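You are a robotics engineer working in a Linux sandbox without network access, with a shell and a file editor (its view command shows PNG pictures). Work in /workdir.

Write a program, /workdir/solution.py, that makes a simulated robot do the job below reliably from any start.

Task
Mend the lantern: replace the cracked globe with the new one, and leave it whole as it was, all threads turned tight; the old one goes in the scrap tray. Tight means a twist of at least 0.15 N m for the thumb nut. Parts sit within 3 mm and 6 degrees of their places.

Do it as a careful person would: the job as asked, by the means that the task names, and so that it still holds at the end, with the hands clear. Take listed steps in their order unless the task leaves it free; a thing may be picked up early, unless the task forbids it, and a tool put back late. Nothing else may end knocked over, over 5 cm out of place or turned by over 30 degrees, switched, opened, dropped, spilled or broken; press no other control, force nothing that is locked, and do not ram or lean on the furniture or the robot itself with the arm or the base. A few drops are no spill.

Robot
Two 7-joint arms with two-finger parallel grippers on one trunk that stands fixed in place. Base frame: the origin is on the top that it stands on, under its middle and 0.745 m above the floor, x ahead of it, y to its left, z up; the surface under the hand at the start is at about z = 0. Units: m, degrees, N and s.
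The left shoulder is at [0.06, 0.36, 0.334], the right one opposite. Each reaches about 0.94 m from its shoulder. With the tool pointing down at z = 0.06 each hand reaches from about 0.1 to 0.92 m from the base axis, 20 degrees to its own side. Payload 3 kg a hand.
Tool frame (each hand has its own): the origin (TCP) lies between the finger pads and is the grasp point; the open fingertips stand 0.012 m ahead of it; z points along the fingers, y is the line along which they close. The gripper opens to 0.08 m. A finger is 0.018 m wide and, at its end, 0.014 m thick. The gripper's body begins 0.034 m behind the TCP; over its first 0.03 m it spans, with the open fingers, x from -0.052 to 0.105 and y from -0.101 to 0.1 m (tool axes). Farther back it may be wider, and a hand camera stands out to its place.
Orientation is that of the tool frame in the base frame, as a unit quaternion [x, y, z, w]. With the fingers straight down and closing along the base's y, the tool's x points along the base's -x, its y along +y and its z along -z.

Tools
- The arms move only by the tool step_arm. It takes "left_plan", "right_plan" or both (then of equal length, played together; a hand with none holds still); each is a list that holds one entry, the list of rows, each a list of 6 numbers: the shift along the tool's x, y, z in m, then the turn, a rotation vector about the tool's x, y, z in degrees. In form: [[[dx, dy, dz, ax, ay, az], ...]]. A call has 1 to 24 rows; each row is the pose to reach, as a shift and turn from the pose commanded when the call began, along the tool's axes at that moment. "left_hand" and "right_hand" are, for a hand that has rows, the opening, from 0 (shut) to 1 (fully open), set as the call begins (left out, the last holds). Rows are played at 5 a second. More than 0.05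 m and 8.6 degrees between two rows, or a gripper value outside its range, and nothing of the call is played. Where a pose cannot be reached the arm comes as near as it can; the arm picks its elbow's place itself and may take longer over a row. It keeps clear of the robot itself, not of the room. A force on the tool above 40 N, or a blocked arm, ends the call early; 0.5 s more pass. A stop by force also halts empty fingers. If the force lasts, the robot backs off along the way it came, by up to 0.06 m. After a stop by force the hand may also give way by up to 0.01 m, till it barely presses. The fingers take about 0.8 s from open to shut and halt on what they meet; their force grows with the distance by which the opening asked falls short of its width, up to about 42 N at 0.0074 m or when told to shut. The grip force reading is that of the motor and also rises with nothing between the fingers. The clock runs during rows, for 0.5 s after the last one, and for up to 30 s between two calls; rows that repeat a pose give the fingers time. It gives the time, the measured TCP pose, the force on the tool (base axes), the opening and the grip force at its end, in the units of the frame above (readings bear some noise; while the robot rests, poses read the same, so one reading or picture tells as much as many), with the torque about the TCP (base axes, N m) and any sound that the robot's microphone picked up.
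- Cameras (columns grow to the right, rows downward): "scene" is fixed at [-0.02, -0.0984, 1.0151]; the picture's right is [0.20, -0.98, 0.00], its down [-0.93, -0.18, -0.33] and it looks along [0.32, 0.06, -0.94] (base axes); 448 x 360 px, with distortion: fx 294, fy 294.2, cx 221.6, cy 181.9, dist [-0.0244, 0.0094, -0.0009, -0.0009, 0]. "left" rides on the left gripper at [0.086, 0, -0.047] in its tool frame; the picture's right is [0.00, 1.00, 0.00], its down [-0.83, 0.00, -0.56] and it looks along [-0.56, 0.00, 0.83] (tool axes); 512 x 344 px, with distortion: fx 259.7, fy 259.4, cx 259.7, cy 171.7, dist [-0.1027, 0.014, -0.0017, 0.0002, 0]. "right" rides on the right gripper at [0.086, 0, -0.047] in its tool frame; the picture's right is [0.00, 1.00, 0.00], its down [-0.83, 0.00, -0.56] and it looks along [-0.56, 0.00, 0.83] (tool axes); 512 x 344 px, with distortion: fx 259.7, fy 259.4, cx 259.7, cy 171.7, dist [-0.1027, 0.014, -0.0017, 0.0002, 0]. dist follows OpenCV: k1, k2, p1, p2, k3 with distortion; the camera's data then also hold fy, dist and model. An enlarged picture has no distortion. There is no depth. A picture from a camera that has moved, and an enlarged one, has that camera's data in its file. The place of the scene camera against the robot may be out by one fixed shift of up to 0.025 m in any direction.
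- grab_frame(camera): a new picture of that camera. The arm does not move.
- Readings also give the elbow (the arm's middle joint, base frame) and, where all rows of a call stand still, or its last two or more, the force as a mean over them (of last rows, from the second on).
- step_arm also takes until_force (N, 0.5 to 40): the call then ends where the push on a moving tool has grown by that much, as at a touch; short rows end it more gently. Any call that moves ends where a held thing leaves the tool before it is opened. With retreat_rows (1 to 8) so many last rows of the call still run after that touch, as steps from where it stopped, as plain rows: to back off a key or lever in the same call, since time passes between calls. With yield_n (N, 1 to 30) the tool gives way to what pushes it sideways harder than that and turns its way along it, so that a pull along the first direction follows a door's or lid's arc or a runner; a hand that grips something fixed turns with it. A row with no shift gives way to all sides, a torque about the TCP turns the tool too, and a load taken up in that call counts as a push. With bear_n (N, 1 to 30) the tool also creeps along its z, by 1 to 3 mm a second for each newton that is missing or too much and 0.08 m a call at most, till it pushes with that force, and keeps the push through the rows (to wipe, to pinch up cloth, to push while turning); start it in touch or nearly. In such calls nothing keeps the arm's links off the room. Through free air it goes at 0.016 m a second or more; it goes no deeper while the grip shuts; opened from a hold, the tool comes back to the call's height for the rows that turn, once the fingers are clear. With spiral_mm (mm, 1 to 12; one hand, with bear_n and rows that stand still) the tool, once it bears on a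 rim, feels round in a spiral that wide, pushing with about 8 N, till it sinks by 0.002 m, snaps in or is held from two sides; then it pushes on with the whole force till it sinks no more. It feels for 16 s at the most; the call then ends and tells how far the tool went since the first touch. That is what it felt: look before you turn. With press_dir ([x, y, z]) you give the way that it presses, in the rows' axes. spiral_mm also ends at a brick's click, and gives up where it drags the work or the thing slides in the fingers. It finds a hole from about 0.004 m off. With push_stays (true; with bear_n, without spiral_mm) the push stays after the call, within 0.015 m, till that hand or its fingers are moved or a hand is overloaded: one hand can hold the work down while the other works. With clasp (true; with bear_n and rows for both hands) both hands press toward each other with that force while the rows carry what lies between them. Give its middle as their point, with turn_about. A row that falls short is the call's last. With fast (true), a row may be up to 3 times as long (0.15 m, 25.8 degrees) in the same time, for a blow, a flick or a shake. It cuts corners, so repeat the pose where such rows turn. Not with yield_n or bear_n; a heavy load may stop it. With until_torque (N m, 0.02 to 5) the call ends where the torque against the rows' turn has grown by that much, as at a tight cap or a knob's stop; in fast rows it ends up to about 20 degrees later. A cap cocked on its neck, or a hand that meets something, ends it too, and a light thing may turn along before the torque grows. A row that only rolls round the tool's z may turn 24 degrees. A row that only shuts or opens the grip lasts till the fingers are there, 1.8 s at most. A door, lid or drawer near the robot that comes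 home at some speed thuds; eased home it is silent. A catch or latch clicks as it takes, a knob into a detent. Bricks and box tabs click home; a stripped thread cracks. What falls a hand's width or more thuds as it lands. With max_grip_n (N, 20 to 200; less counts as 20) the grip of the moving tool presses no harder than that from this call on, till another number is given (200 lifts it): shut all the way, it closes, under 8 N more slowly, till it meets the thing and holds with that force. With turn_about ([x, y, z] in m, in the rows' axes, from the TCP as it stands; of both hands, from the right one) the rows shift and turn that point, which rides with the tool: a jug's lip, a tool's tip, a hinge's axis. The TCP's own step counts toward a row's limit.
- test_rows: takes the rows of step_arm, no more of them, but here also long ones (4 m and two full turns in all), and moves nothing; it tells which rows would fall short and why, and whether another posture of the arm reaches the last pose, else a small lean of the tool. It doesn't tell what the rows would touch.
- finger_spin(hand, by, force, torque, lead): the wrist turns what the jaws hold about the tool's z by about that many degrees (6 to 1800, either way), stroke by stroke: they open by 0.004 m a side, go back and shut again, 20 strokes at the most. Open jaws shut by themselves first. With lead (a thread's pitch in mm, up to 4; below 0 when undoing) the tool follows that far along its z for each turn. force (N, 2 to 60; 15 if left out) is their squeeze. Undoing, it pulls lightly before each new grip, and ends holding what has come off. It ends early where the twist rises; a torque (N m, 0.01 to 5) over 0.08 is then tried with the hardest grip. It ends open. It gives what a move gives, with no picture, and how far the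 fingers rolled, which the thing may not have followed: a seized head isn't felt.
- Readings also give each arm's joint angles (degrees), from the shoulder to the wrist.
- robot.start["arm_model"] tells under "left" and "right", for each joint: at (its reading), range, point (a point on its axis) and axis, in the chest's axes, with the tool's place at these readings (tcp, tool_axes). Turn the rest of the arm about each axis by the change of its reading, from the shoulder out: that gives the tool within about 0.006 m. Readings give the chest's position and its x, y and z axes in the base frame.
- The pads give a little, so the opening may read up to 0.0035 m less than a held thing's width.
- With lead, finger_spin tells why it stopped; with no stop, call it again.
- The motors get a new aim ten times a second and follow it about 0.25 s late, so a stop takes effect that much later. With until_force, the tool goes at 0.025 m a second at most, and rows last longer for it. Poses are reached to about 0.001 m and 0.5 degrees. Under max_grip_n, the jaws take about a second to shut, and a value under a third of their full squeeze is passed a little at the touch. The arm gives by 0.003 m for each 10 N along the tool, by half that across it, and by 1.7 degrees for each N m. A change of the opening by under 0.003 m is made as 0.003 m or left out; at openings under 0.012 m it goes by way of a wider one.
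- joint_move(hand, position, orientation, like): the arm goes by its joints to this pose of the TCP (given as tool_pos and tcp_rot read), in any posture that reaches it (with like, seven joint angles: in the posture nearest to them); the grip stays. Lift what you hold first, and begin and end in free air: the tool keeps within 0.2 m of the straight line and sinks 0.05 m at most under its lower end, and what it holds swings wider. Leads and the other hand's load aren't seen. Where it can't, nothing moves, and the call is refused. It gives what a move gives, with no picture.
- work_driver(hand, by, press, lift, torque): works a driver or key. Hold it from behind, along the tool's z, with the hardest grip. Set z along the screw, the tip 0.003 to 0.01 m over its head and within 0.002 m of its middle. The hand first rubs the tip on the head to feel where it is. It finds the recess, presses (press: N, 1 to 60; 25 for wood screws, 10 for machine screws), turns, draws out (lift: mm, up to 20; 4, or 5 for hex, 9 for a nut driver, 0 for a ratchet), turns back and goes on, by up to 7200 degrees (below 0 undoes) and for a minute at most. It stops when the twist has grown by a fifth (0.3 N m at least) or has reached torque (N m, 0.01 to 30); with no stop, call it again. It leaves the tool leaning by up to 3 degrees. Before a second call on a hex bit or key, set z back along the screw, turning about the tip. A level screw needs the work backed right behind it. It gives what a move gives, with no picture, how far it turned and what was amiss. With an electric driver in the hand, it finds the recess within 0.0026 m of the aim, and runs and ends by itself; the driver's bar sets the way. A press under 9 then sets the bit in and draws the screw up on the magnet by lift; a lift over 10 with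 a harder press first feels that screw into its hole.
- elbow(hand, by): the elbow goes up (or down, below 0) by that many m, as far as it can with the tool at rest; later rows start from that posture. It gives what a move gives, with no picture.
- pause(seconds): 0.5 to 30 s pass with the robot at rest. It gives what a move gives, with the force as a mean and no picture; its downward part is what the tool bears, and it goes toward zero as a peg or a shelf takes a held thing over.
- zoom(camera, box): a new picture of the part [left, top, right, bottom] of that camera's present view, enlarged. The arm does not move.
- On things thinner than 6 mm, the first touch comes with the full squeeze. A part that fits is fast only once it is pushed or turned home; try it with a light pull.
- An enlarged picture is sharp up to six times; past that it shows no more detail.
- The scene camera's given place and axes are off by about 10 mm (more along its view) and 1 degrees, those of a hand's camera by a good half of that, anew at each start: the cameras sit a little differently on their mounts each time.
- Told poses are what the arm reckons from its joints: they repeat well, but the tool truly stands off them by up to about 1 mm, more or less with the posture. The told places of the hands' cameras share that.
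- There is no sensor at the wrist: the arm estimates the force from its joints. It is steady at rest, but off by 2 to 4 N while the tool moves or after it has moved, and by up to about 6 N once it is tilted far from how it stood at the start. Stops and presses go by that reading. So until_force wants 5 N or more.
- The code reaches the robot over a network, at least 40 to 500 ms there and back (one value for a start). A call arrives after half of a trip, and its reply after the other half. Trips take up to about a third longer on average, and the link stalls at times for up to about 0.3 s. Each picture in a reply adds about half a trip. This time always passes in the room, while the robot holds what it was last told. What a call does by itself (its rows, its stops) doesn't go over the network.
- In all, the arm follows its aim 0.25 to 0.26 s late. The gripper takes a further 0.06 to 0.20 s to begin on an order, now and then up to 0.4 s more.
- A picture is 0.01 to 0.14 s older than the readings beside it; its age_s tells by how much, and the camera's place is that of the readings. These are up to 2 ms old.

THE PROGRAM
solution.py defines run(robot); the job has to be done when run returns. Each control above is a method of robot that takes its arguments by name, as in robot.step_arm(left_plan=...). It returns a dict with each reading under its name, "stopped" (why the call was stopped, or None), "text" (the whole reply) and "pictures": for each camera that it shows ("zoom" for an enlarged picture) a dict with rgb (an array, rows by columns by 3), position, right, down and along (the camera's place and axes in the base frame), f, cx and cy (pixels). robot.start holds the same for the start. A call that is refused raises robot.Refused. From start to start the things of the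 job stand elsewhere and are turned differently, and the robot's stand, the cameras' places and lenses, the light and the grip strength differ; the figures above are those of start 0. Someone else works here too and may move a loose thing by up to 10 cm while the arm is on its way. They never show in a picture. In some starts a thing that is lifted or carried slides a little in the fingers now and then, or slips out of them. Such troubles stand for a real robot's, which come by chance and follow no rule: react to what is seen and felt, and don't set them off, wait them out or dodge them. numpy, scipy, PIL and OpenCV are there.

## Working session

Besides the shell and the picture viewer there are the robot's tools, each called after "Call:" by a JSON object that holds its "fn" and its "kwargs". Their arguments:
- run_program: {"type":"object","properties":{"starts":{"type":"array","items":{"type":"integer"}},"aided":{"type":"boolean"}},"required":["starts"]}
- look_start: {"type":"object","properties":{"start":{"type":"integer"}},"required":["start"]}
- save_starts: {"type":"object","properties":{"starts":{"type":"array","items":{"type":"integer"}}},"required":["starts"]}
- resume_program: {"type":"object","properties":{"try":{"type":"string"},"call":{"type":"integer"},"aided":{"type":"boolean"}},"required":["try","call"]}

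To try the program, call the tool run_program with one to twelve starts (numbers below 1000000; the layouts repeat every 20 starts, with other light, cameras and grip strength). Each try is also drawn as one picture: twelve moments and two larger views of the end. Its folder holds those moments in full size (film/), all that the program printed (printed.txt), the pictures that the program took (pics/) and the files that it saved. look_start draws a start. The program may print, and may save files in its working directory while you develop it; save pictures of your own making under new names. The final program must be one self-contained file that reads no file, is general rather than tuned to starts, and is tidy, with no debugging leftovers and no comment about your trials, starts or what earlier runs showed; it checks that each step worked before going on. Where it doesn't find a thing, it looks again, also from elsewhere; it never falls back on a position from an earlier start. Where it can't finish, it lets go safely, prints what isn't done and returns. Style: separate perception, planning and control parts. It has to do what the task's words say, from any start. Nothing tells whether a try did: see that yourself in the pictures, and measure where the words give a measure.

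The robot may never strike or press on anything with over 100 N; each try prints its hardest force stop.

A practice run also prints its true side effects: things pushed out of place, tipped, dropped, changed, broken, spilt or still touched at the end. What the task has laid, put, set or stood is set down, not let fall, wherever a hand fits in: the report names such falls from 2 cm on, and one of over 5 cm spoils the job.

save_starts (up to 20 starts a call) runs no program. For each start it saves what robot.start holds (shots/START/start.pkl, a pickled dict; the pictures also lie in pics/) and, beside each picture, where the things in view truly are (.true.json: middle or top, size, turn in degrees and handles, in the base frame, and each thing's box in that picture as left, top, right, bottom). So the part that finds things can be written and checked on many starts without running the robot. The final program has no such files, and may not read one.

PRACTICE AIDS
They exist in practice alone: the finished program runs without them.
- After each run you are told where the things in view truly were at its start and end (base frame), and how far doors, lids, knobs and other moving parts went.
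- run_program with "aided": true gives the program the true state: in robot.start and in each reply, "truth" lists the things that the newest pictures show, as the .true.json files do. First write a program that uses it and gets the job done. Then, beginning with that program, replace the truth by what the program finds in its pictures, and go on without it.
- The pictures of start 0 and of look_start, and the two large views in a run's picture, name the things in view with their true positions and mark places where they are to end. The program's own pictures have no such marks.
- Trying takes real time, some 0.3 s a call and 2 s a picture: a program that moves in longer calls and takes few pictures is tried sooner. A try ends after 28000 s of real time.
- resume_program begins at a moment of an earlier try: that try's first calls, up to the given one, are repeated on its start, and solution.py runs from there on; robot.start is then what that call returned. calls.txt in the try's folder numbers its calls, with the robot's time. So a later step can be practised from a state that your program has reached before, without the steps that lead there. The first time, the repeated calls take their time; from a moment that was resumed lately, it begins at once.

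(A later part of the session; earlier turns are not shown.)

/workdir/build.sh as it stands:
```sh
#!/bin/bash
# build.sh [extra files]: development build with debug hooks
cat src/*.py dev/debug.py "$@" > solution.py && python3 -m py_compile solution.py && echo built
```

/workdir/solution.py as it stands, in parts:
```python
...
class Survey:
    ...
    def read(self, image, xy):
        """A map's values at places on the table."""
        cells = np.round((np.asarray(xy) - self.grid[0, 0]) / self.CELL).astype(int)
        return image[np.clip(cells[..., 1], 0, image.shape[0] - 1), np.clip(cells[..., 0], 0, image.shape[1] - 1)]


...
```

```bash
cd /workdir && sed -n 286,322p src/40_job.py; cat runs/016_start107/log.txt | cut -c1-220 | head -80
```

```text
            if bears and tolerance[0] < over < tolerance[1]:
                return
            if over < tolerance[0] or before - arm.pose.position[2] < 0.0003:
                break
        raise Trouble(f"the {part.name} does not rest in its place")

    def let_go(self):
        arm, part = self.arm, self.arm.held
        pose = arm.pose @ part.in_hand
        arm.held = None
        arm.grip(part.kind.opening)
        return upright(pose.position, pose.yaw)

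    def set_down(self, spots, floor, material):
        """Sets the held part on the first of the spots (xy, yaw) that is in reach and that the camera shows to be bare."""
        arm, part = self.arm, self.arm.held
        for xy, yaw in spots:
            top = at(xy, floor + part.kind.height)
            if self.first_reached(top + UP * part.kind.grip, [yaw]) is None:
                continue
            position, yaw, pitch = carrying_pose(part, top, yaw)
            arm.travel(at(position, self.clear_height()), yaw, pitch, self.clear_height(), step=0.03)
            DBG["tag"] = "spot"  # DEBUG
            view = arm.look()
            view.block(part.hull(self.see_held(view)))
            share = share_of(view, arm.wood, material, at(xy, floor), part.kind.radius + 0.012)
            log("spot", xy, yaw, share)  # DEBUG
            if share is not None and share < 0.9:
                return False
            arm.centre_on(*carrying_pose(part, at(xy, (view.carrier @ part.in_hand).position[2]), yaw), tolerance=0.003)
            arm.lower(carrying_pose(part, top + UP * 0.011, yaw)[0])
            self.bring_down(top, yaw, (-0.003, TRAY_FLOOR + 0.002))
            part.pose, part.yaw = self.let_go(), yaw
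            arm.rise(top[2] + 0.05)
            pose = self.see_part(part, part.pose, 0.005)
            arm.rise(CLEAR)
            if pose is None:
   scores [0.72 0.66 0.58 0.5  0.47 0.46]
   scores [0.57 0.24]
  #5 [19] lantern? sup 0.90 [231.   67.5   2.3] yaw 52.4 tilt 0.6 
calibrate 0.88 [-0.0046 -0.0007  0.003  -0.3725 -0.1216 -0.0831] [0.2244 0.0671 0.    ] 52.537630870672864 0.00022011623492767396
calibrate 0.78 [-0.0047 -0.001   0.0028 -0.4522 -0.3259  0.188 ] [0.2239 0.0672 0.    ] 52.13516488794359 0.0002451537544330936
calibrate 0.86 [-0.0053 -0.0005  0.0031 -0.4054  0.1261 -0.4754] [0.2242 0.0669 0.0001] 52.912218067737136 0.0002630942364467856
  #9 [32] lantern sup 0.85 [224.2  66.9  -0.1] yaw 52.8 tilt 0.0 
STEP 1 take off the first nut 32.2 real 34
   truth lan base [0.224, 0.066, 0.071] -127.0 t0 | newglobe [0.239, 0.301, 0.042] -155.0 t0 | lan hood [0.224, 0.066, 0.143] -127.0 t0 | thub nut [0.253, 0.105, 0.139] -127.0 t0 | thub nut [0.195, 0.028, 0.139] -127.0 t
  #10 [34] lantern sup 0.85 [224.2  66.9  -0.2] yaw 52.9 tilt 0.0 
   test [  0.2531   0.1052   0.1468 -79.0824   0.    ] every row is in reach
nut 0 0.78 [0.2535 0.1047 0.1461] rise 0.0 0.0 tool [1.2 1.  5.5] yaw -160 [-1.8  1.   1.4] 40.5
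nut 0 0.78 [0.2549 0.1045 0.1462] rise 0.1 0.16 tool [0.9 1.2 5.2] yaw -161 [-0.7  1.  -0.1] 45.9
nut 0 0.78 [0.2561 0.104  0.1459] rise -0.2 0.15 tool [0.9 1.2 6.4] yaw -161 [-1.9  1.7  0.1] 51.4
nut 0 0.79 [0.2568 0.1046 0.1464] rise 0.3 0.33 tool [1.1 0.2 5. ] yaw -161 [-0.2  0.8  0.8] 57.9
nut 0 0.8 [0.2575 0.1048 0.1467] rise 0.58 0.54 tool [ 0.5 -1.   5.8] yaw -162 [ 0.6  0.3 -0.1] 63.6
nut 0 0.8 [0.2574 0.105  0.147 ] rise 0.82 0.76 tool [-0.1 -0.1  5.2] yaw -163 [-0.6 -0.4 -0.6] 69.8
nut 0 0.8 [0.2583 0.1046 0.1471] rise 0.99 0.97 tool [1.1 0.7 5.1] yaw -163 [-0.6  0.6  0.8] 74.4
nut 0 0.8 [0.2586 0.1047 0.1473] rise 1.13 1.16 tool [0.  0.3 5.3] yaw -164 [-1.4  1.5  0.3] 81.6
nut 0 0.8 [0.2586 0.1048 0.1474] rise 1.3 1.34 tool [ 0.2 -0.3  5.1] yaw -165 [-0.5  0.3  1.5] 86.1
  #20 [92] lantern sup 0.91 [227.9  68.2  -0.1] yaw 50.3 tilt 0.0 
nut 0 0.8 [0.259  0.1048 0.1479] rise 1.81 1.64 tool [0.2 0.3 4.9] yaw -168 [-0.9 -0.4  1.5] 97.0
nut 0 0.8 [0.2589 0.1048 0.148 ] rise 1.89 1.87 tool [0.2 0.2 6. ] yaw -169 [-0.9  0.6  0.4] 101.7
nut 0 0.78 [0.2588 0.1048 0.1482] rise 2.04 2.07 tool [ 0.3 -0.2  5.3] yaw -170 [-0.7 -0.1  0.2] 106.2
nut 0 0.8 [0.2591 0.1048 0.1484] rise 2.32 2.3 tool [0.3 0.1 5.2] yaw -171 [-0.4 -0.3 -0.4] 110.8
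nut 0 0.78 [0.2591 0.1047 0.1487] rise 2.52 2.53 tool [-0.   0.2  5.1] yaw -172 [-0.7  0.4  1.5] 115.4
nut 0 0.79 [0.2596 0.1046 0.1488] rise 2.72 2.74 tool [ 0.1 -0.2  5.5] yaw -172 [-0.8  0.2 -0.1] 120.1
nut 0 0.8 [0.2598 0.1044 0.1492] rise 3.04 3.0 tool [0.2 0.  5.3] yaw -173 [-1.1 -0.4  0.4] 124.7
nut 0 0.8 [0.2599 0.1045 0.1495] rise 3.4 3.3 tool [-0.4  0.3  5.4] yaw -174 [-1.   0.5  1.6] 129.3
nut 0 0.79 [0.2599 0.1047 0.1496] rise 3.48 3.52 tool [0.2 0.  5.5] yaw -175 [-1.3  1.   0.6] 133.9
  #30 [141] lantern sup 0.89 [229.2  68.4   0.3] yaw 50.1 tilt 0.1 
nut 0 0.79 [0.2601 0.105  0.15  ] rise 3.85 3.8 tool [0.1 0.5 6.1] yaw -176 [-0.5  0.5  2.2] 146.5
nut 0 0.8 [0.2605 0.1048 0.1501] rise 4.02 4.04 tool [0.3 0.5 5.4] yaw -177 [-1.4  1.2  1. ] 152.8
nut 0 0.79 [0.2603 0.1051 0.1505] rise 4.36 4.33 tool [ 0.2 -0.2  5.5] yaw -178 [-1.7  0.5  0.4] 157.8
nut 0 0.79 [0.2606 0.1052 0.1506] rise 4.45 4.54 tool [-0.  -0.2  5.7] yaw -178 [-0.9  2.1  0.3] 162.8
nut 0 0.78 [0.2608 0.1052 0.1508] rise 4.71 4.77 tool [ 0.  -0.1  5.9] yaw -178 [-0.2  0.  -0.7] 167.8
nut 0 0.8 [0.2609 0.1049 0.1513] rise 5.13 5.07 tool [0.1 0.2 5.4] yaw -178 [-0.7  1.  -0.3] 172.9
nut 0 0.8 [0.2609 0.105  0.1516] rise 5.48 5.39 tool [ 0.1 -0.1  5.6] yaw -178 [-2.4  1.1  0.6] 178.0
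nut 0 0.8 [0.261  0.1049 0.1517] rise 5.57 5.62 tool [ 0.1 -0.2  5.8] yaw -178 [-0.9  0.4 -0.1] 183.2
nut 0 0.8 [0.2613 0.1049 0.1521] rise 6.0 5.93 tool [ 0.2 -0.1  4.8] yaw -178 [-1.   1.   1.3] 188.2
  #40 [194] lantern sup 0.87 [230.4  68.9   0.1] yaw 49.9 tilt 0.1 
nut 0 0.78 [0.2612 0.105  0.152 ] rise 5.84 5.94 tool [0.2 1.  5.9] yaw -178 [-1.   1.8  2.2] 199.9
nut 0 0.8 [0.2615 0.1047 0.1521] rise 5.92 5.97 tool [0.4 0.2 5.3] yaw -178 [-1.1  2.   0.7] 206.1
nut 0 0.81 [0.261  0.1049 0.152 ] rise 5.86 5.95 tool [-0.3 -0.8  5.4] yaw -178 [-1.9  1.3 -0.3] 211.1
  #44 [214] lantern sup 0.81 [229.9  68.3  -0.4] yaw 49.7 tilt 0.1 
   test [   0.2609    0.1049    0.1525 -130.2547    0.    ] every row is in reach
```

```bash
cd /workdir && cat > dev/lint.py <<'E'
# poor man's pyflakes: undefined globals, unused defs, attribute names never defined
import ast,sys,builtins,symtable,re
src=open(sys.argv[1]).read(); tree=ast.parse(src)
top=symtable.symtable(src,'s','exec'); defined={s.get_name() for s in top.get_symbols() if s.is_assigned() or s.is_imported()}
def walk(t):
    for s in t.get_symbols():
        if s.is_global() and s.is_referenced() and s.get_name() not in defined and not hasattr(builtins,s.get_name()): print('undefined',s.get_name(),'in',t.get_name())
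        if t.get_type()=='function' and s.is_local() and not s.is_referenced() and not s.is_parameter() and s.get_name()!='_' and not any(c.get_name() and s.get_name() in [x.get_name() for x in c.get_symbols()] for c in t.get_children()): print('unused local',s.get_name(),'in',t.get_name())
    for c in t.get_children(): walk(c)
walk(top)
names=[n.name for n in ast.walk(tree) if isinstance(n,(ast.FunctionDef,ast.ClassDef))]+list(defined)
for n in sorted(set(names)):
    if len(re.findall(r'\b'+n+r'\b',src))<2 and not n.startswith('__') and n!='run': print('unused',n)
attrs={n.attr for n in ast.walk(tree) if isinstance(n,ast.Attribute) and isinstance(n.ctx,ast.Store)}|set(names)|{n.target.id for n in ast.walk(tree) if isinstance(n,ast.AnnAssign)}
for n in ast.walk(tree):
    if isinstance(n,ast.Attribute) and isinstance(n.value,ast.Name) and n.value.id in('self','arm','part','lantern','nut','kind','view','found','job','survey') and n.attr not in attrs: print('attr?',n.value.id,n.attr,n.lineno)
E
./build.sh && python3 dev/lint.py solution.py
```

```text
built
unused local side in __init__
unused local others in likely_places
unused local R in debug_move
undefined resumed in debug_resume
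unused os
attr? self CELL 505
attr? self CELL 561
attr? self CELL 572
attr? found append 948
attr? found append 296
attr? self SPREAD 358
attr? found append 950
attr? self CELL 493
attr? self CELL 493
attr? found append 545
attr? self CELL 559
attr? self CELL 576
attr? self CELL 505
attr? self CELL 505
attr? self CELL 512
attr? self CELL 543
attr? self CELL 545
```

Call:
{"fn": "run_program", "kwargs": {"starts": [109,110,107], "aided": true}}

```text
start 109: the program ran to its end; ended at 558 s after 393 calls; force stops 0; side effects: none; picture: runs/017_start109/film.png
truly, at the start (base frame, m): lantern base middle [0.373, -0.001, 0.071], turned -92.0 degrees; new globe middle [0.255, 0.252, 0.042], turned -175.0 degrees; lantern hood middle [0.373, -0.001, 0.143], turned -92.0 degrees; thumb nut middle [0.375, 0.047, 0.139], turned -92.0 degrees; thumb nut middle [0.371, -0.049, 0.139], turned -92.0 degrees; cracked globe middle [0.373, -0.001, 0.09], turned -92.0 degrees; scrap tray top [0.301, -0.254, 0.004], turned -95.0 degrees; leaflet middle [0.575, 0.03, 0.133], turned -90.0 degrees; parts tray middle [0.296, 0.298, 0.008], turned -83.0 degrees
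truly, at the end (base frame, m): lantern base middle [0.37, -0.001, 0.071], turned -91.0 degrees; new globe middle [0.255, 0.252, 0.042], turned -175.0 degrees; lantern hood middle [0.175, -0.032, 0.021], turned -30.0 degrees; thumb nut middle [0.254, 0.081, 0.007], turned 172.0 degrees; cracked globe middle [0.306, -0.258, 0.042], turned -120.0 degrees; scrap tray top [0.301, -0.254, 0.004], turned -95.0 degrees; parts tray middle [0.296, 0.298, 0.008], turned -83.0 degrees; leaflet middle [0.575, 0.03, 0.133], turned -90.0 degrees
Trouble: the right arm was stopped: right hand out of reach, approached as far as the arm can
Trouble: the right arm was stopped: right hand out of reach, approached as far as the arm can
Trouble: the right arm was stopped: right hand out of reach, approached as far as the arm can
Trouble: the right arm was stopped: right hand out of reach, approached as far as the arm can
Trouble: the right arm was stopped: right hand out of reach, approached as far as the arm can
Trouble: the right arm was stopped: right hand out of reach, approached as far as the arm can
Trouble: the right arm was stopped: right hand out of reach, approached as far as the arm can
Not done: put in the new globe; put on the hood; screw on the first nut; screw on the second nut; tighten the second nut; tighten the first nut; take the hands away

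start 110: the program ran to its end; ended at 1601 s after 1029 calls; force stops 0; side effects: none; picture: runs/017_start110/film.png
truly, at the start (base frame, m): lantern base middle [0.224, -0.097, 0.071], turned -108.0 degrees; new globe middle [0.33, 0.112, 0.042], turned 79.0 degrees; lantern hood middle [0.224, -0.097, 0.143], turned -108.0 degrees; thumb nut middle [0.239, -0.052, 0.139], turned -108.0 degrees; thumb nut middle [0.208, -0.143, 0.139], turned -108.0 degrees; cracked globe middle [0.224, -0.097, 0.09], turned -108.0 degrees; scrap tray top [0.273, -0.294, 0.004], turned -103.0 degrees; leaflet middle [0.571, -0.094, 0.133], turned -89.0 degrees; blue pyjama shorts middle [0.846, -0.101, 0.034], its own corners (two of the hem, then the upper outer ends) [[0.892, -0.111, 0.001], [0.883, 0.018, 0.001], [0.779, 0.017, 0.006], [0.753, -0.131, 0.002]], the middle of its top edge [0.826, -0.025, 0.001], 18% lying open; parts tray middle [0.289, 0.175, 0.008], turned -76.0 degrees
truly, at the end (base frame, m): lantern base middle [0.176, -0.12, 0.071], turned -52.0 degrees; new globe middle [0.176, -0.12, 0.09], turned 112.0 degrees; lantern hood middle [0.177, -0.119, 0.143], turned -52.0 degrees; thumb nut middle [0.147, -0.082, 0.139], turned -137.0 degrees; thumb nut middle [0.206, -0.158, 0.139], turned 150.0 degrees; cracked globe middle [0.266, -0.321, 0.042], turned -111.0 degrees; scrap tray middle [0.262, -0.33, 0.015], turned -93.0 degrees
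Trouble: the left arm was stopped: stopped in row 2 (left hand): the held thing left the tool; the commanded pose is now the measured one
Trouble: the new globe slipped out of the fingers
Trouble: the lantern is not where it just was
Trouble: the lantern is not where it just was
Trouble: the lantern is not where it just was
Trouble: the lantern is not where it just was
Trouble: the lantern is not where it just was
Trouble: the lantern is not where it just was
Not done: tighten the second nut; tighten the first nut; take the hands away

start 107: the program ran to its end; ended at 753 s after 470 calls; force stops 0; side effects: none; picture: runs/017_start107/film.png
truly, at the start (base frame, m): lantern base middle [0.224, 0.066, 0.071], turned -127.0 degrees; new globe middle [0.239, 0.301, 0.042], turned -155.0 degrees; lantern hood middle [0.224, 0.066, 0.143], turned -127.0 degrees; thumb nut middle [0.253, 0.105, 0.139], turned -127.0 degrees; thumb nut middle [0.195, 0.028, 0.139], turned -127.0 degrees; cracked globe middle [0.224, 0.066, 0.09], turned -127.0 degrees; scrap tray top [0.257, -0.166, 0.004], turned -114.0 degrees; leaflet middle [0.547, 0.077, 0.133], turned -90.0 degrees; parts tray middle [0.28, 0.316, 0.008], turned -93.0 degrees; blue pyjama shorts middle [0.846, 0.049, 0.034], its own corners (two of the hem, then the upper outer ends) [[0.892, 0.039, 0.001], [0.883, 0.168, 0.001], [0.779, 0.167, 0.006], [0.753, 0.019, 0.002]], the middle of its top edge [0.826, 0.125, 0.001], 18% lying open
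truly, at the end (base frame, m): lantern base middle [0.224, 0.066, 0.071], turned -122.0 degrees; new globe middle [0.239, 0.301, 0.042], turned -155.0 degrees; thumb nut middle [0.318, -0.017, 0.007], turned 61.0 degrees; cracked globe middle [0.349, 0.112, 0.038], turned -151.0 degrees; scrap tray top [0.257, -0.166, 0.004], turned -114.0 degrees; leaflet middle [0.547, 0.077, 0.133], turned -90.0 degrees; parts tray middle [0.28, 0.316, 0.008], turned -93.0 degrees
Trouble: the scrap tray was not found
Trouble: the scrap tray was not found
Trouble: the scrap tray was not found
Trouble: the scrap tray was not found
Trouble: the cracked globe is not as it was in the fingers
Not done: put the cracked globe in the scrap tray; put in the new globe; put on the hood; screw on the first nut; screw on the second nut; tighten the second nut; tighten the first nut; take the hands away
```

```bash
cd /workdir; grep -v '^nut ' runs/017_start110/log.txt | cut -c1-230 | sed -n 1,150p
```

```text
   scores [0.66 0.66 0.56 0.5  0.45 0.45]
   scores [0.57 0.22]
  #5 [20] lantern? sup 0.86 [219.8 -94.6   2.6] yaw 71.1 tilt 0.9 
calibrate 0.87 [ 0.0064 -0.0051  0.0008 -0.6385 -0.246  -0.2685] [ 0.2236 -0.0971  0.    ] 71.26416031196004 0.0002646755035950792
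calibrate 0.82 [ 0.0059 -0.0051  0.0008 -0.6771  0.0324 -0.6974] [ 0.2236 -0.0973  0.    ] 71.82651989348182 0.0002803380955157049
calibrate 0.83 [ 0.0051 -0.0052  0.0007 -0.6194  0.3538 -1.0936] [ 0.2239 -0.0971  0.0001] 72.37017644124893 0.00026919756428398704
  #9 [34] lantern sup 0.76 [224.  -96.9  -0.3] yaw 72.5 tilt 0.0 
STEP 1 take off the first nut 34.1 real 37
   truth lan base [0.224, -0.097, 0.071] -108.0 t0 | newglobe [0.33, 0.112, 0.042] 79.0 t0 | lan hood [0.224, -0.097, 0.143] -108.0 t0 | thub nut [0.239, -0.052, 0.139] -108.0 t0 | thub nut [0.208, -0.143, 0.139] -108.0 t0 | cragl
  #10 [36] lantern sup 0.76 [224.1 -97.2  -0.2] yaw 72.5 tilt 0.1 
   test [  0.2386  -0.0515   0.1468 -59.5214   0.    ] every row is in reach
  #20 [89] lantern sup 0.83 [225.  -95.9   0.1] yaw 72.5 tilt 0.1 
  #30 [143] lantern sup 0.85 [225.7 -95.    0.3] yaw 72.2 tilt 0.1 
  #40 [204] lantern sup 0.84 [227.6 -94.2   0.3] yaw 70.9 tilt 0.2 
  #43 [220] lantern sup 0.75 [227.8 -94.   -0.2] yaw 70.7 tilt 0.1 
   test [   0.2437   -0.0487    0.1528 -109.3204    0.    ] every row is in reach
  #44 [225] thumb nut sup 0.82 [244.9 -48.3 152.4] yaw 70.7 tilt 0.0 
pull thumb nut [ 0.6 -0.4 -1.5] 0.0238
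pull thumb nut [-0.5  0.  -1.6] 0.0238
   test [  0.126   0.016   0.015 -60.      0.   ] every row is in reach
  #45 [240] held thumb nut sup 0.99 [126.6  15.3 199.2] yaw 120.2 tilt 0.4 in hand [-0.7  0.1  1.6] pitch 0.4 gap 0.0238
spot [0.126 0.016] -60.0 1.0
  ~[254.4] l [0.1257 0.0171 0.0164] yaw -60 err [0.  0.5 5.8] F [0.3, 0.4, 0.4] Tz 0.25 gap 0.0238 q7 63.9 left hand out of reach, approached as far as the arm can {'left hand out of reach, approached as far as the arm can': "row 
  #46 [254] held thumb nut sup 0.98 [126.   16.7  14.9] yaw 120.1 tilt 0.8 in hand [-0.5  0.1  1.5] pitch -0.2 gap 0.0238
down thumb nut True 0.9 [0.3 0.4 0.4]
  #47 [258] thumb nut sup 0.89 [126.2  16.9  13.9] yaw 120.1 tilt 0.1 
STEP 2 take off the second nut 260.2 real 386
   truth lan base [0.228, -0.094, 0.071] -110.0 t0 | newglobe [0.33, 0.112, 0.042] 79.0 t0 | lan hood [0.228, -0.094, 0.143] -110.0 t0 | thub nut [0.126, 0.016, 0.007] 170.0 t0 | thub nut [0.211, -0.139, 0.139] -110.0 t0 | craglob
  #48 [262] lantern sup 0.80 [227.1 -93.7   0.3] yaw 70.6 tilt 0.1 
   test [  0.2112  -0.139    0.1473 -61.3921   0.    ] every row is in reach
  #58 [315] lantern sup 0.83 [225.1 -96.5  -0.1] yaw 75.3 tilt 0.0 
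  #68 [372] lantern sup 0.85 [ 222.6 -100.3    0. ] yaw 80.8 tilt 0.1 
  #78 [433] lantern sup 0.80 [ 220.7 -103.1    0.2] yaw 85.1 tilt 0.1 
  #81 [447] lantern sup 0.73 [ 221.2 -102.9    0. ] yaw 85.2 tilt 0.0 
   test [  0.2172  -0.1508   0.153  -94.794    0.    ] every row is in reach
  #82 [453] thumb nut sup 0.90 [ 216.7 -150.7  152.4] yaw 85.2 tilt 0.1 
pull thumb nut [ 1.  -0.5 -1.7] 0.0235
pull thumb nut [ 2.  -0.9 -2.4] 0.0235
   test [   0.334   -0.144    0.015 -180.       0.   ] every row is in reach
  #83 [471] held thumb nut sup 0.94 [ 332.6 -143.8  199.7] yaw 0.2 tilt 0.1 in hand [-0.6  0.   1.4] pitch 0.0 gap 0.0235
spot [ 0.334 -0.144] -180.0 1.0
  ~[484.9] l [ 0.3351 -0.144   0.015 ] yaw -180 err [ 0.  -0.2  4.6] F [0.5, 0.6, 0.3] Tz 0.19 gap 0.0235 q7 -79.9 stopped in row 20 (left hand): the force on the tool changed by as much as was asked; the commanded pose now l 
  #84 [485] held thumb nut sup 0.99 [ 335.5 -144.1   14.2] yaw 0.2 tilt 0.2 in hand [0.4 0.1 0.8] pitch -0.1 gap 0.0235
down thumb nut True 0.2 [0.5 0.6 0.3]
  #85 [488] thumb nut sup 0.85 [ 335.2 -144.    14.4] yaw 0.2 tilt 0.1 
STEP 3 take off the hood 490.0 real 763
   truth lan base [0.221, -0.103, 0.071] -96.0 t0 | newglobe [0.33, 0.112, 0.042] 79.0 t0 | lan hood [0.222, -0.103, 0.143] -96.0 t0 | thub nut [0.126, 0.016, 0.007] 170.0 t0 | thub nut [0.335, -0.144, 0.007] 18.0 t0 | craglobe [0
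  #86 [492] lantern sup 0.71 [ 221.2 -102.9   -0.2] yaw 85.1 tilt 0.1 
   test [   0.2212   -0.1029    0.1598 -184.8917    0.    ] every row is in reach
  #87 [495] hood sup 0.79 [ 221.7 -103.4  162.8] yaw 85.0 tilt 0.1 
pull hood [-0.1 -0.1 -1.7] 0.0211
pull hood [-0.4 -0.2 -1.7] 0.0211
   test [   0.366   -0.032    0.038 -120.       0.   ] every row is in reach
  #88 [512] held hood sup 0.84 [365.7 -32.  204.5] yaw 150.2 tilt 0.5 in hand [ 0.   0.  -3.3] pitch 0.2 gap 0.0211
spot [ 0.366 -0.032] -120.0 None
  ~[525.6] l [ 0.3666 -0.0319  0.0376] yaw -120 err [ 0.7 -0.2  4.9] F [0.2, 0.1, 1.1] Tz 0.16 gap 0.0211 q7 -30.4 stopped in row 19 (left hand): the force on the tool changed by as much as was asked; the commanded pose now l 
  #89 [526] held hood sup 0.81 [366.7 -31.8  41. ] yaw 150.0 tilt 0.0 in hand [ 0.1  0.1 -3.4] pitch 0.2 gap 0.0211
down hood True 0.0 [0.2 0.1 1.1]
  #90 [529] hood sup 0.80 [366.6 -31.9  40.9] yaw 150.0 tilt 0.1 
STEP 4 put the cracked globe in the scrap tray 531.6 real 817
   truth lan base [0.221, -0.103, 0.071] -96.0 t0 | newglobe [0.33, 0.112, 0.042] 79.0 t0 | lan hood [0.366, -0.032, 0.021] -31.0 t0 | thub nut [0.126, 0.016, 0.007] 170.0 t0 | thub nut [0.335, -0.144, 0.007] 18.0 t0 | craglobe [0
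  #91 [535] lantern sup 0.76 [ 221.5 -103.     0.2] yaw 85.0 tilt 0.1 
   test [  0.2215  -0.103    0.1162 -95.0031   0.    ] every row is in reach
  #92 [541] cracked globe sup 0.81 [ 222.4 -103.6  127.4] yaw 85.0 tilt 0.1 
pull cracked globe [-0.2  0.2 -1.3] 0.0561
pull cracked globe [-0.1 -0.7 -2. ] 0.0561
   test [   0.2718   -0.2969    0.068  -120.        0.    ] every row is in reach
  #93 [558] held cracked globe sup 0.82 [ 272.  -296.4  235.5] yaw 60.2 tilt 0.6 in hand [-0.6  0.  -9.4] pitch -0.6 gap 0.0561
spot [ 0.2718 -0.2969] -120.0 0.8594985604286194
   test [   0.2786   -0.2861    0.068  -120.        0.    ] every row is in reach
  #97 [575] held cracked globe sup 0.63 [ 277.  -288.6  235.2] yaw 59.9 tilt 1.6 in hand [-3.6 -0.4 -7. ] pitch -2.2 gap 0.0561
spot [ 0.2786 -0.2861] -120.0 0.9459430575370789
  ~[588.2] l [ 0.2798 -0.2835  0.0694] yaw -120 err [-0.5 -0.3  2.6] F [0.1, -0.4, 0.8] Tz 0.3 gap 0.0561 q7 -28.6 stopped in row 23 (left hand): the force on the tool changed by as much as was asked; the commanded pose now l 
  #98 [588] held cracked globe sup 0.94 [ 280.5 -282.6   80. ] yaw 60.0 tilt 1.9 in hand [  0.8   0.1 -10.7] pitch -0.0 gap 0.0561
down cracked globe True 1.0 [ 0.1 -0.4  0.8]
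  #99 [591] cracked globe sup 0.89 [ 279.3 -285.1   79.7] yaw 60.0 tilt 0.2 
STEP 5 put in the new globe 593.0 real 895
   truth lan base [0.221, -0.103, 0.071] -96.0 t0 | newglobe [0.33, 0.112, 0.042] 79.0 t0 | lan hood [0.366, -0.032, 0.021] -31.0 t0 | thub nut [0.126, 0.016, 0.007] 170.0 t0 | thub nut [0.335, -0.144, 0.007] 18.0 t0 | craglobe [0
  #100 [596] new globe sup 0.87 [329.8 112.1  79.4] yaw 0.0 tilt 0.1 
   test [  0.3298   0.1121   0.0684 -90.       0.    ] every row is in reach
  #101 [602] new globe sup 0.88 [329.9 112.4  79.3] yaw 0.0 tilt 0.2 
pull new globe [-0.5 -0.1 -1.4] 0.0547
pull new globe [-0.1 -0.3 -1.1] 0.0547
  ~[613.8] l [0.3303 0.1124 0.0932] yaw -90 err [ 0.3  0.1 -0. ] F [-0.3, -0.3, -0.9] Tz -0.02 gap 0.0476 q7 -41.8 stopped in row 2 (left hand): the held thing left the tool; the commanded pose is now the measured one 
TROUBLE the left arm was stopped: stopped in row 2 (left hand): the held thing left the tool; the commanded pose is now the measured one 613.8
   truth lan base [0.221, -0.103, 0.071] -96.0 t0 | newglobe [0.33, 0.111, 0.042] 78.0 t0 | lan hood [0.366, -0.032, 0.021] -31.0 t0 | thub nut [0.126, 0.016, 0.007] 170.0 t0 | thub nut [0.335, -0.144, 0.007] 18.0 t0 | craglobe [0
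TROUBLE the new globe slipped out of the fingers 619.8
   truth lan base [0.221, -0.103, 0.071] -96.0 t0 | newglobe [0.33, 0.111, 0.042] 78.0 t0 | lan hood [0.366, -0.032, 0.021] -31.0 t0 | thub nut [0.126, 0.016, 0.007] 170.0 t0 | thub nut [0.335, -0.144, 0.007] 18.0 t0 | craglobe [0
  #102 [626] new globe sup 0.48 [230.1 -94.5  83.1] yaw 0.0 tilt 0.1 
   scores [0.73 0.68 0.64 0.49 0.48 0.48]
  #106 [641] new globe sup 0.90 [330.1 111.1  79.2] yaw 0.0 tilt 0.2 
  #107 [642] new globe sup 0.91 [329.9 111.2  79.5] yaw 0.0 tilt 0.1 
   test [  0.3299   0.1112   0.0685 -90.       0.    ] every row is in reach
  #108 [648] new globe sup 0.88 [330.2 111.4  79.2] yaw 0.0 tilt 0.2 
pull new globe [-0.9 -0.3 -0.8] 0.0551
pull new globe [-0.2 -0.2 -1.5] 0.0551
  #109 [666] lantern sup 0.79 [ 221.2 -103.2    0.3] yaw 84.9 tilt 0.0 
   test [  0.2212  -0.1032   0.1163 -95.1189   0.    ] every row is in reach
  #110 [670] held new globe sup 0.95 [ 220.9 -103.2  231.6] yaw -4.5 tilt 0.2 in hand [  0.2   0.1 -11.1] pitch 0.2 gap 0.0551
  #110 [670] lantern sup 0.62 [ 221.3 -103.1    0.3] yaw 85.0 tilt 0.1 
  #111 [683] held new globe sup 0.88 [ 221.9 -103.3  147.5] yaw -4.9 tilt 0.2 in hand [  0.2   0.1 -11.1] pitch 0.2 gap 0.0551
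  #111 [683] lantern sup 0.76 [ 221.5 -102.7    0.1] yaw 85.1 tilt 0.1 
  ~[694.5] l [ 0.2215 -0.1026  0.116 ] yaw -95 err [-0.2  0.   5. ] F [0.1, 0.5, 0.4] Tz 0.17 gap 0.0551 q7 -53.3 stopped in row 7 (left hand): the force on the tool changed by as much as was asked; the commanded pose now li 
  #112 [694] held new globe sup 0.70 [ 221.4 -103.7  125.7] yaw -5.0 tilt 2.0 in hand [-1.  -0.  -9.7] pitch -1.5 gap 0.0551
down new globe True -1.4 [0.1 0.5 0.4]
  #113 [697] new globe sup 0.83 [ 221.4 -102.6  127.4] yaw 85.1 tilt 0.2 
STEP 6 put on the hood 697.4 real 1015
   truth lan base [0.221, -0.103, 0.071] -96.0 t0 | newglobe [0.221, -0.103, 0.09] 73.0 t0 | lan hood [0.366, -0.032, 0.021] -31.0 t0 | thub nut [0.126, 0.016, 0.007] 170.0 t0 | thub nut [0.335, -0.144, 0.007] 18.0 t0 | craglobe [
  #114 [700] hood sup 0.87 [365.8 -32.4  40.5] yaw 150.0 tilt 0.1 
   test [   0.3658   -0.0324    0.0375 -120.0218    0.    ] every row is in reach
  #115 [709] hood sup 0.80 [366.2 -32.1  40.6] yaw 150.1 tilt 0.1 
pull hood [ 0.3 -0.4 -1. ] 0.0211
pull hood [-0.2 -1.7 -1.4] 0.0211
  #116 [726] lantern sup 0.82 [ 221.4 -103.1   -0.1] yaw 85.1 tilt 0.1 
   test [   0.2214   -0.1031    0.1599 -184.8892    0.    ] every row is in reach
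   test [   0.2214   -0.1031    0.1629 -184.7516    0.    ] every row is in reach
  #117 [728] held hood sup 0.82 [ 221.3 -103.5  190.1] yaw 76.4 tilt 0.1 in hand [ 0.3  0.  -0.1] pitch 0.1 gap 0.0207
  #117 [728] lantern sup 0.80 [ 221.2 -103.1   -0.1] yaw 85.1 tilt 0.1 
  #118 [730] held hood sup 0.83 [ 221.3 -103.2  192.8] yaw 84.9 tilt 0.1 in hand [ 0.3  0.  -0.1] pitch 0.1 gap 0.0207
  #118 [730] lantern sup 0.82 [ 221.2 -103.2    0. ] yaw 85.1 tilt 0.1 
  ~[743.3] l [ 0.2204 -0.1032  0.163 ] yaw -176 err [-0.3 -0.1  5. ] F [0.9, -0.3, -0.4] Tz 0.25 gap 0.0207 q7 -122.4 stopped in row 5 (left hand): the force on the tool changed by as much as was asked; the commanded pose now li 
  #119 [743] held hood sup 0.75 [ 220.7 -103.2  163. ] yaw 84.8 tilt 0.0 in hand [ 0.3  0.1 -0. ] pitch 0.0 gap 0.0207
down hood True -0.0 [ 0.9 -0.3 -0.4]
  #120 [747] hood sup 0.81 [ 220.8 -103.6  162.9] yaw 84.8 tilt 0.1 
STEP 7 screw on the first nut 746.6 real 1081
   truth lan base [0.221, -0.103, 0.071] -96.0 t0 | newglobe [0.221, -0.103, 0.09] 73.0 t0 | lan hood [0.22, -0.104, 0.143] -96.0 t0 | thub nut [0.126, 0.016, 0.007] 170.0 t0 | thub nut [0.335, -0.144, 0.007] 18.0 t0 | craglobe [0
  #121 [751] thumb nut sup 0.84 [126.9  16.   13.7] yaw 120.1 tilt 0.0 
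   test [  0.1269   0.016    0.0147 -60.       0.    ] every row is in reach
  #122 [761] thumb nut sup 0.86 [126.1  16.7  14.2] yaw 120.1 tilt 0.1 
pull thumb nut [-0.1  0.  -0.5] 0.0238
pull thumb nut [-0.2  0.4  0.8] 0.0238
  #123 [780] lantern sup 0.75 [ 221.2 -102.9    0.4] yaw 84.6 tilt 0.1 
   test [  0.2257  -0.0551   0.1534 -95.4      0.    ] every row is in reach
  #124 [787] held thumb nut sup 0.97 [225.7 -54.4 165.4] yaw 84.8 tilt 0.5 in hand [0.7 0.2 4.6] pitch 0.6 gap 0.0235
  #124 [787] lantern sup 0.64 [ 222.1 -102.6    0.7] yaw 84.9 tilt 0.1 
  #125 [791] held thumb nut sup 0.97 [226.1 -55.4 168.9] yaw 84.8 tilt 0.4 in hand [0.5 0.1 4.8] pitch 0.9 gap 0.0235
  #125 [791] lantern sup 0.56 [ 221.9 -102.4    0.8] yaw 85.1 tilt 0.0 
  #126 [795] held thumb nut sup 0.97 [225.9 -54.7 169.1] yaw 84.8 tilt 0.3 in hand [0.6 0.1 4.7] pitch 0.8 gap 0.0235
  #126 [795] lantern sup 0.61 [ 222.2 -102.5    1. ] yaw 84.9 tilt 0.0 
  ~[804.6] l [ 0.2263 -0.0544  0.1575] yaw -95 err [-0.2  1.2  0.7] F [1.1, 2.1, -0.3] Tz 0.16 gap 0.0235 q7 -0.5 stopped in row 24 (left hand): the force on the tool changed by as much as was asked; the commanded pose now l 
  #127 [805] held thumb nut sup 1.00 [226.4 -54.3 152.5] yaw 84.8 tilt 0.5 in hand [0.  0.1 5. ] pitch 1.0 gap 0.0235
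down thumb nut True -0.5 [ 1.1  2.1 -0.3]
  #128 [808] thumb nut sup 0.82 [227.2 -54.  152.9] yaw 84.9 tilt 0.1 
  #129 [811] lantern sup 0.72 [ 221.6 -102.    -0.1] yaw 84.7 tilt 0.1 
   test [  0.226   -0.0542   0.1529 -47.2709   0.    ] every row is in reach
  #139 [874] lantern sup 0.84 [221.6 -96.4  -0.2] yaw 82.9 tilt 0.1 
  #149 [936] lantern sup 0.85 [221.4 -89.2  -0.3] yaw 80.9 tilt 0.1 
STEP 8 screw on the second nut 982.2 real 1434
   truth lan base [0.223, -0.084, 0.071] -102.0 t0 | newglobe [0.223, -0.084, 0.09] 67.0 t0 | lan hood [0.224, -0.084, 0.143] -102.0 t0 | thub nut [0.233, -0.037, 0.139] 173.0 t0 | thub nut [0.335, -0.144, 0.007] 18.0 t0 | craglob
  #158 [987] thumb nut sup 0.89 [ 334.2 -143.7   13.7] yaw 0.2 tilt 0.0 
```

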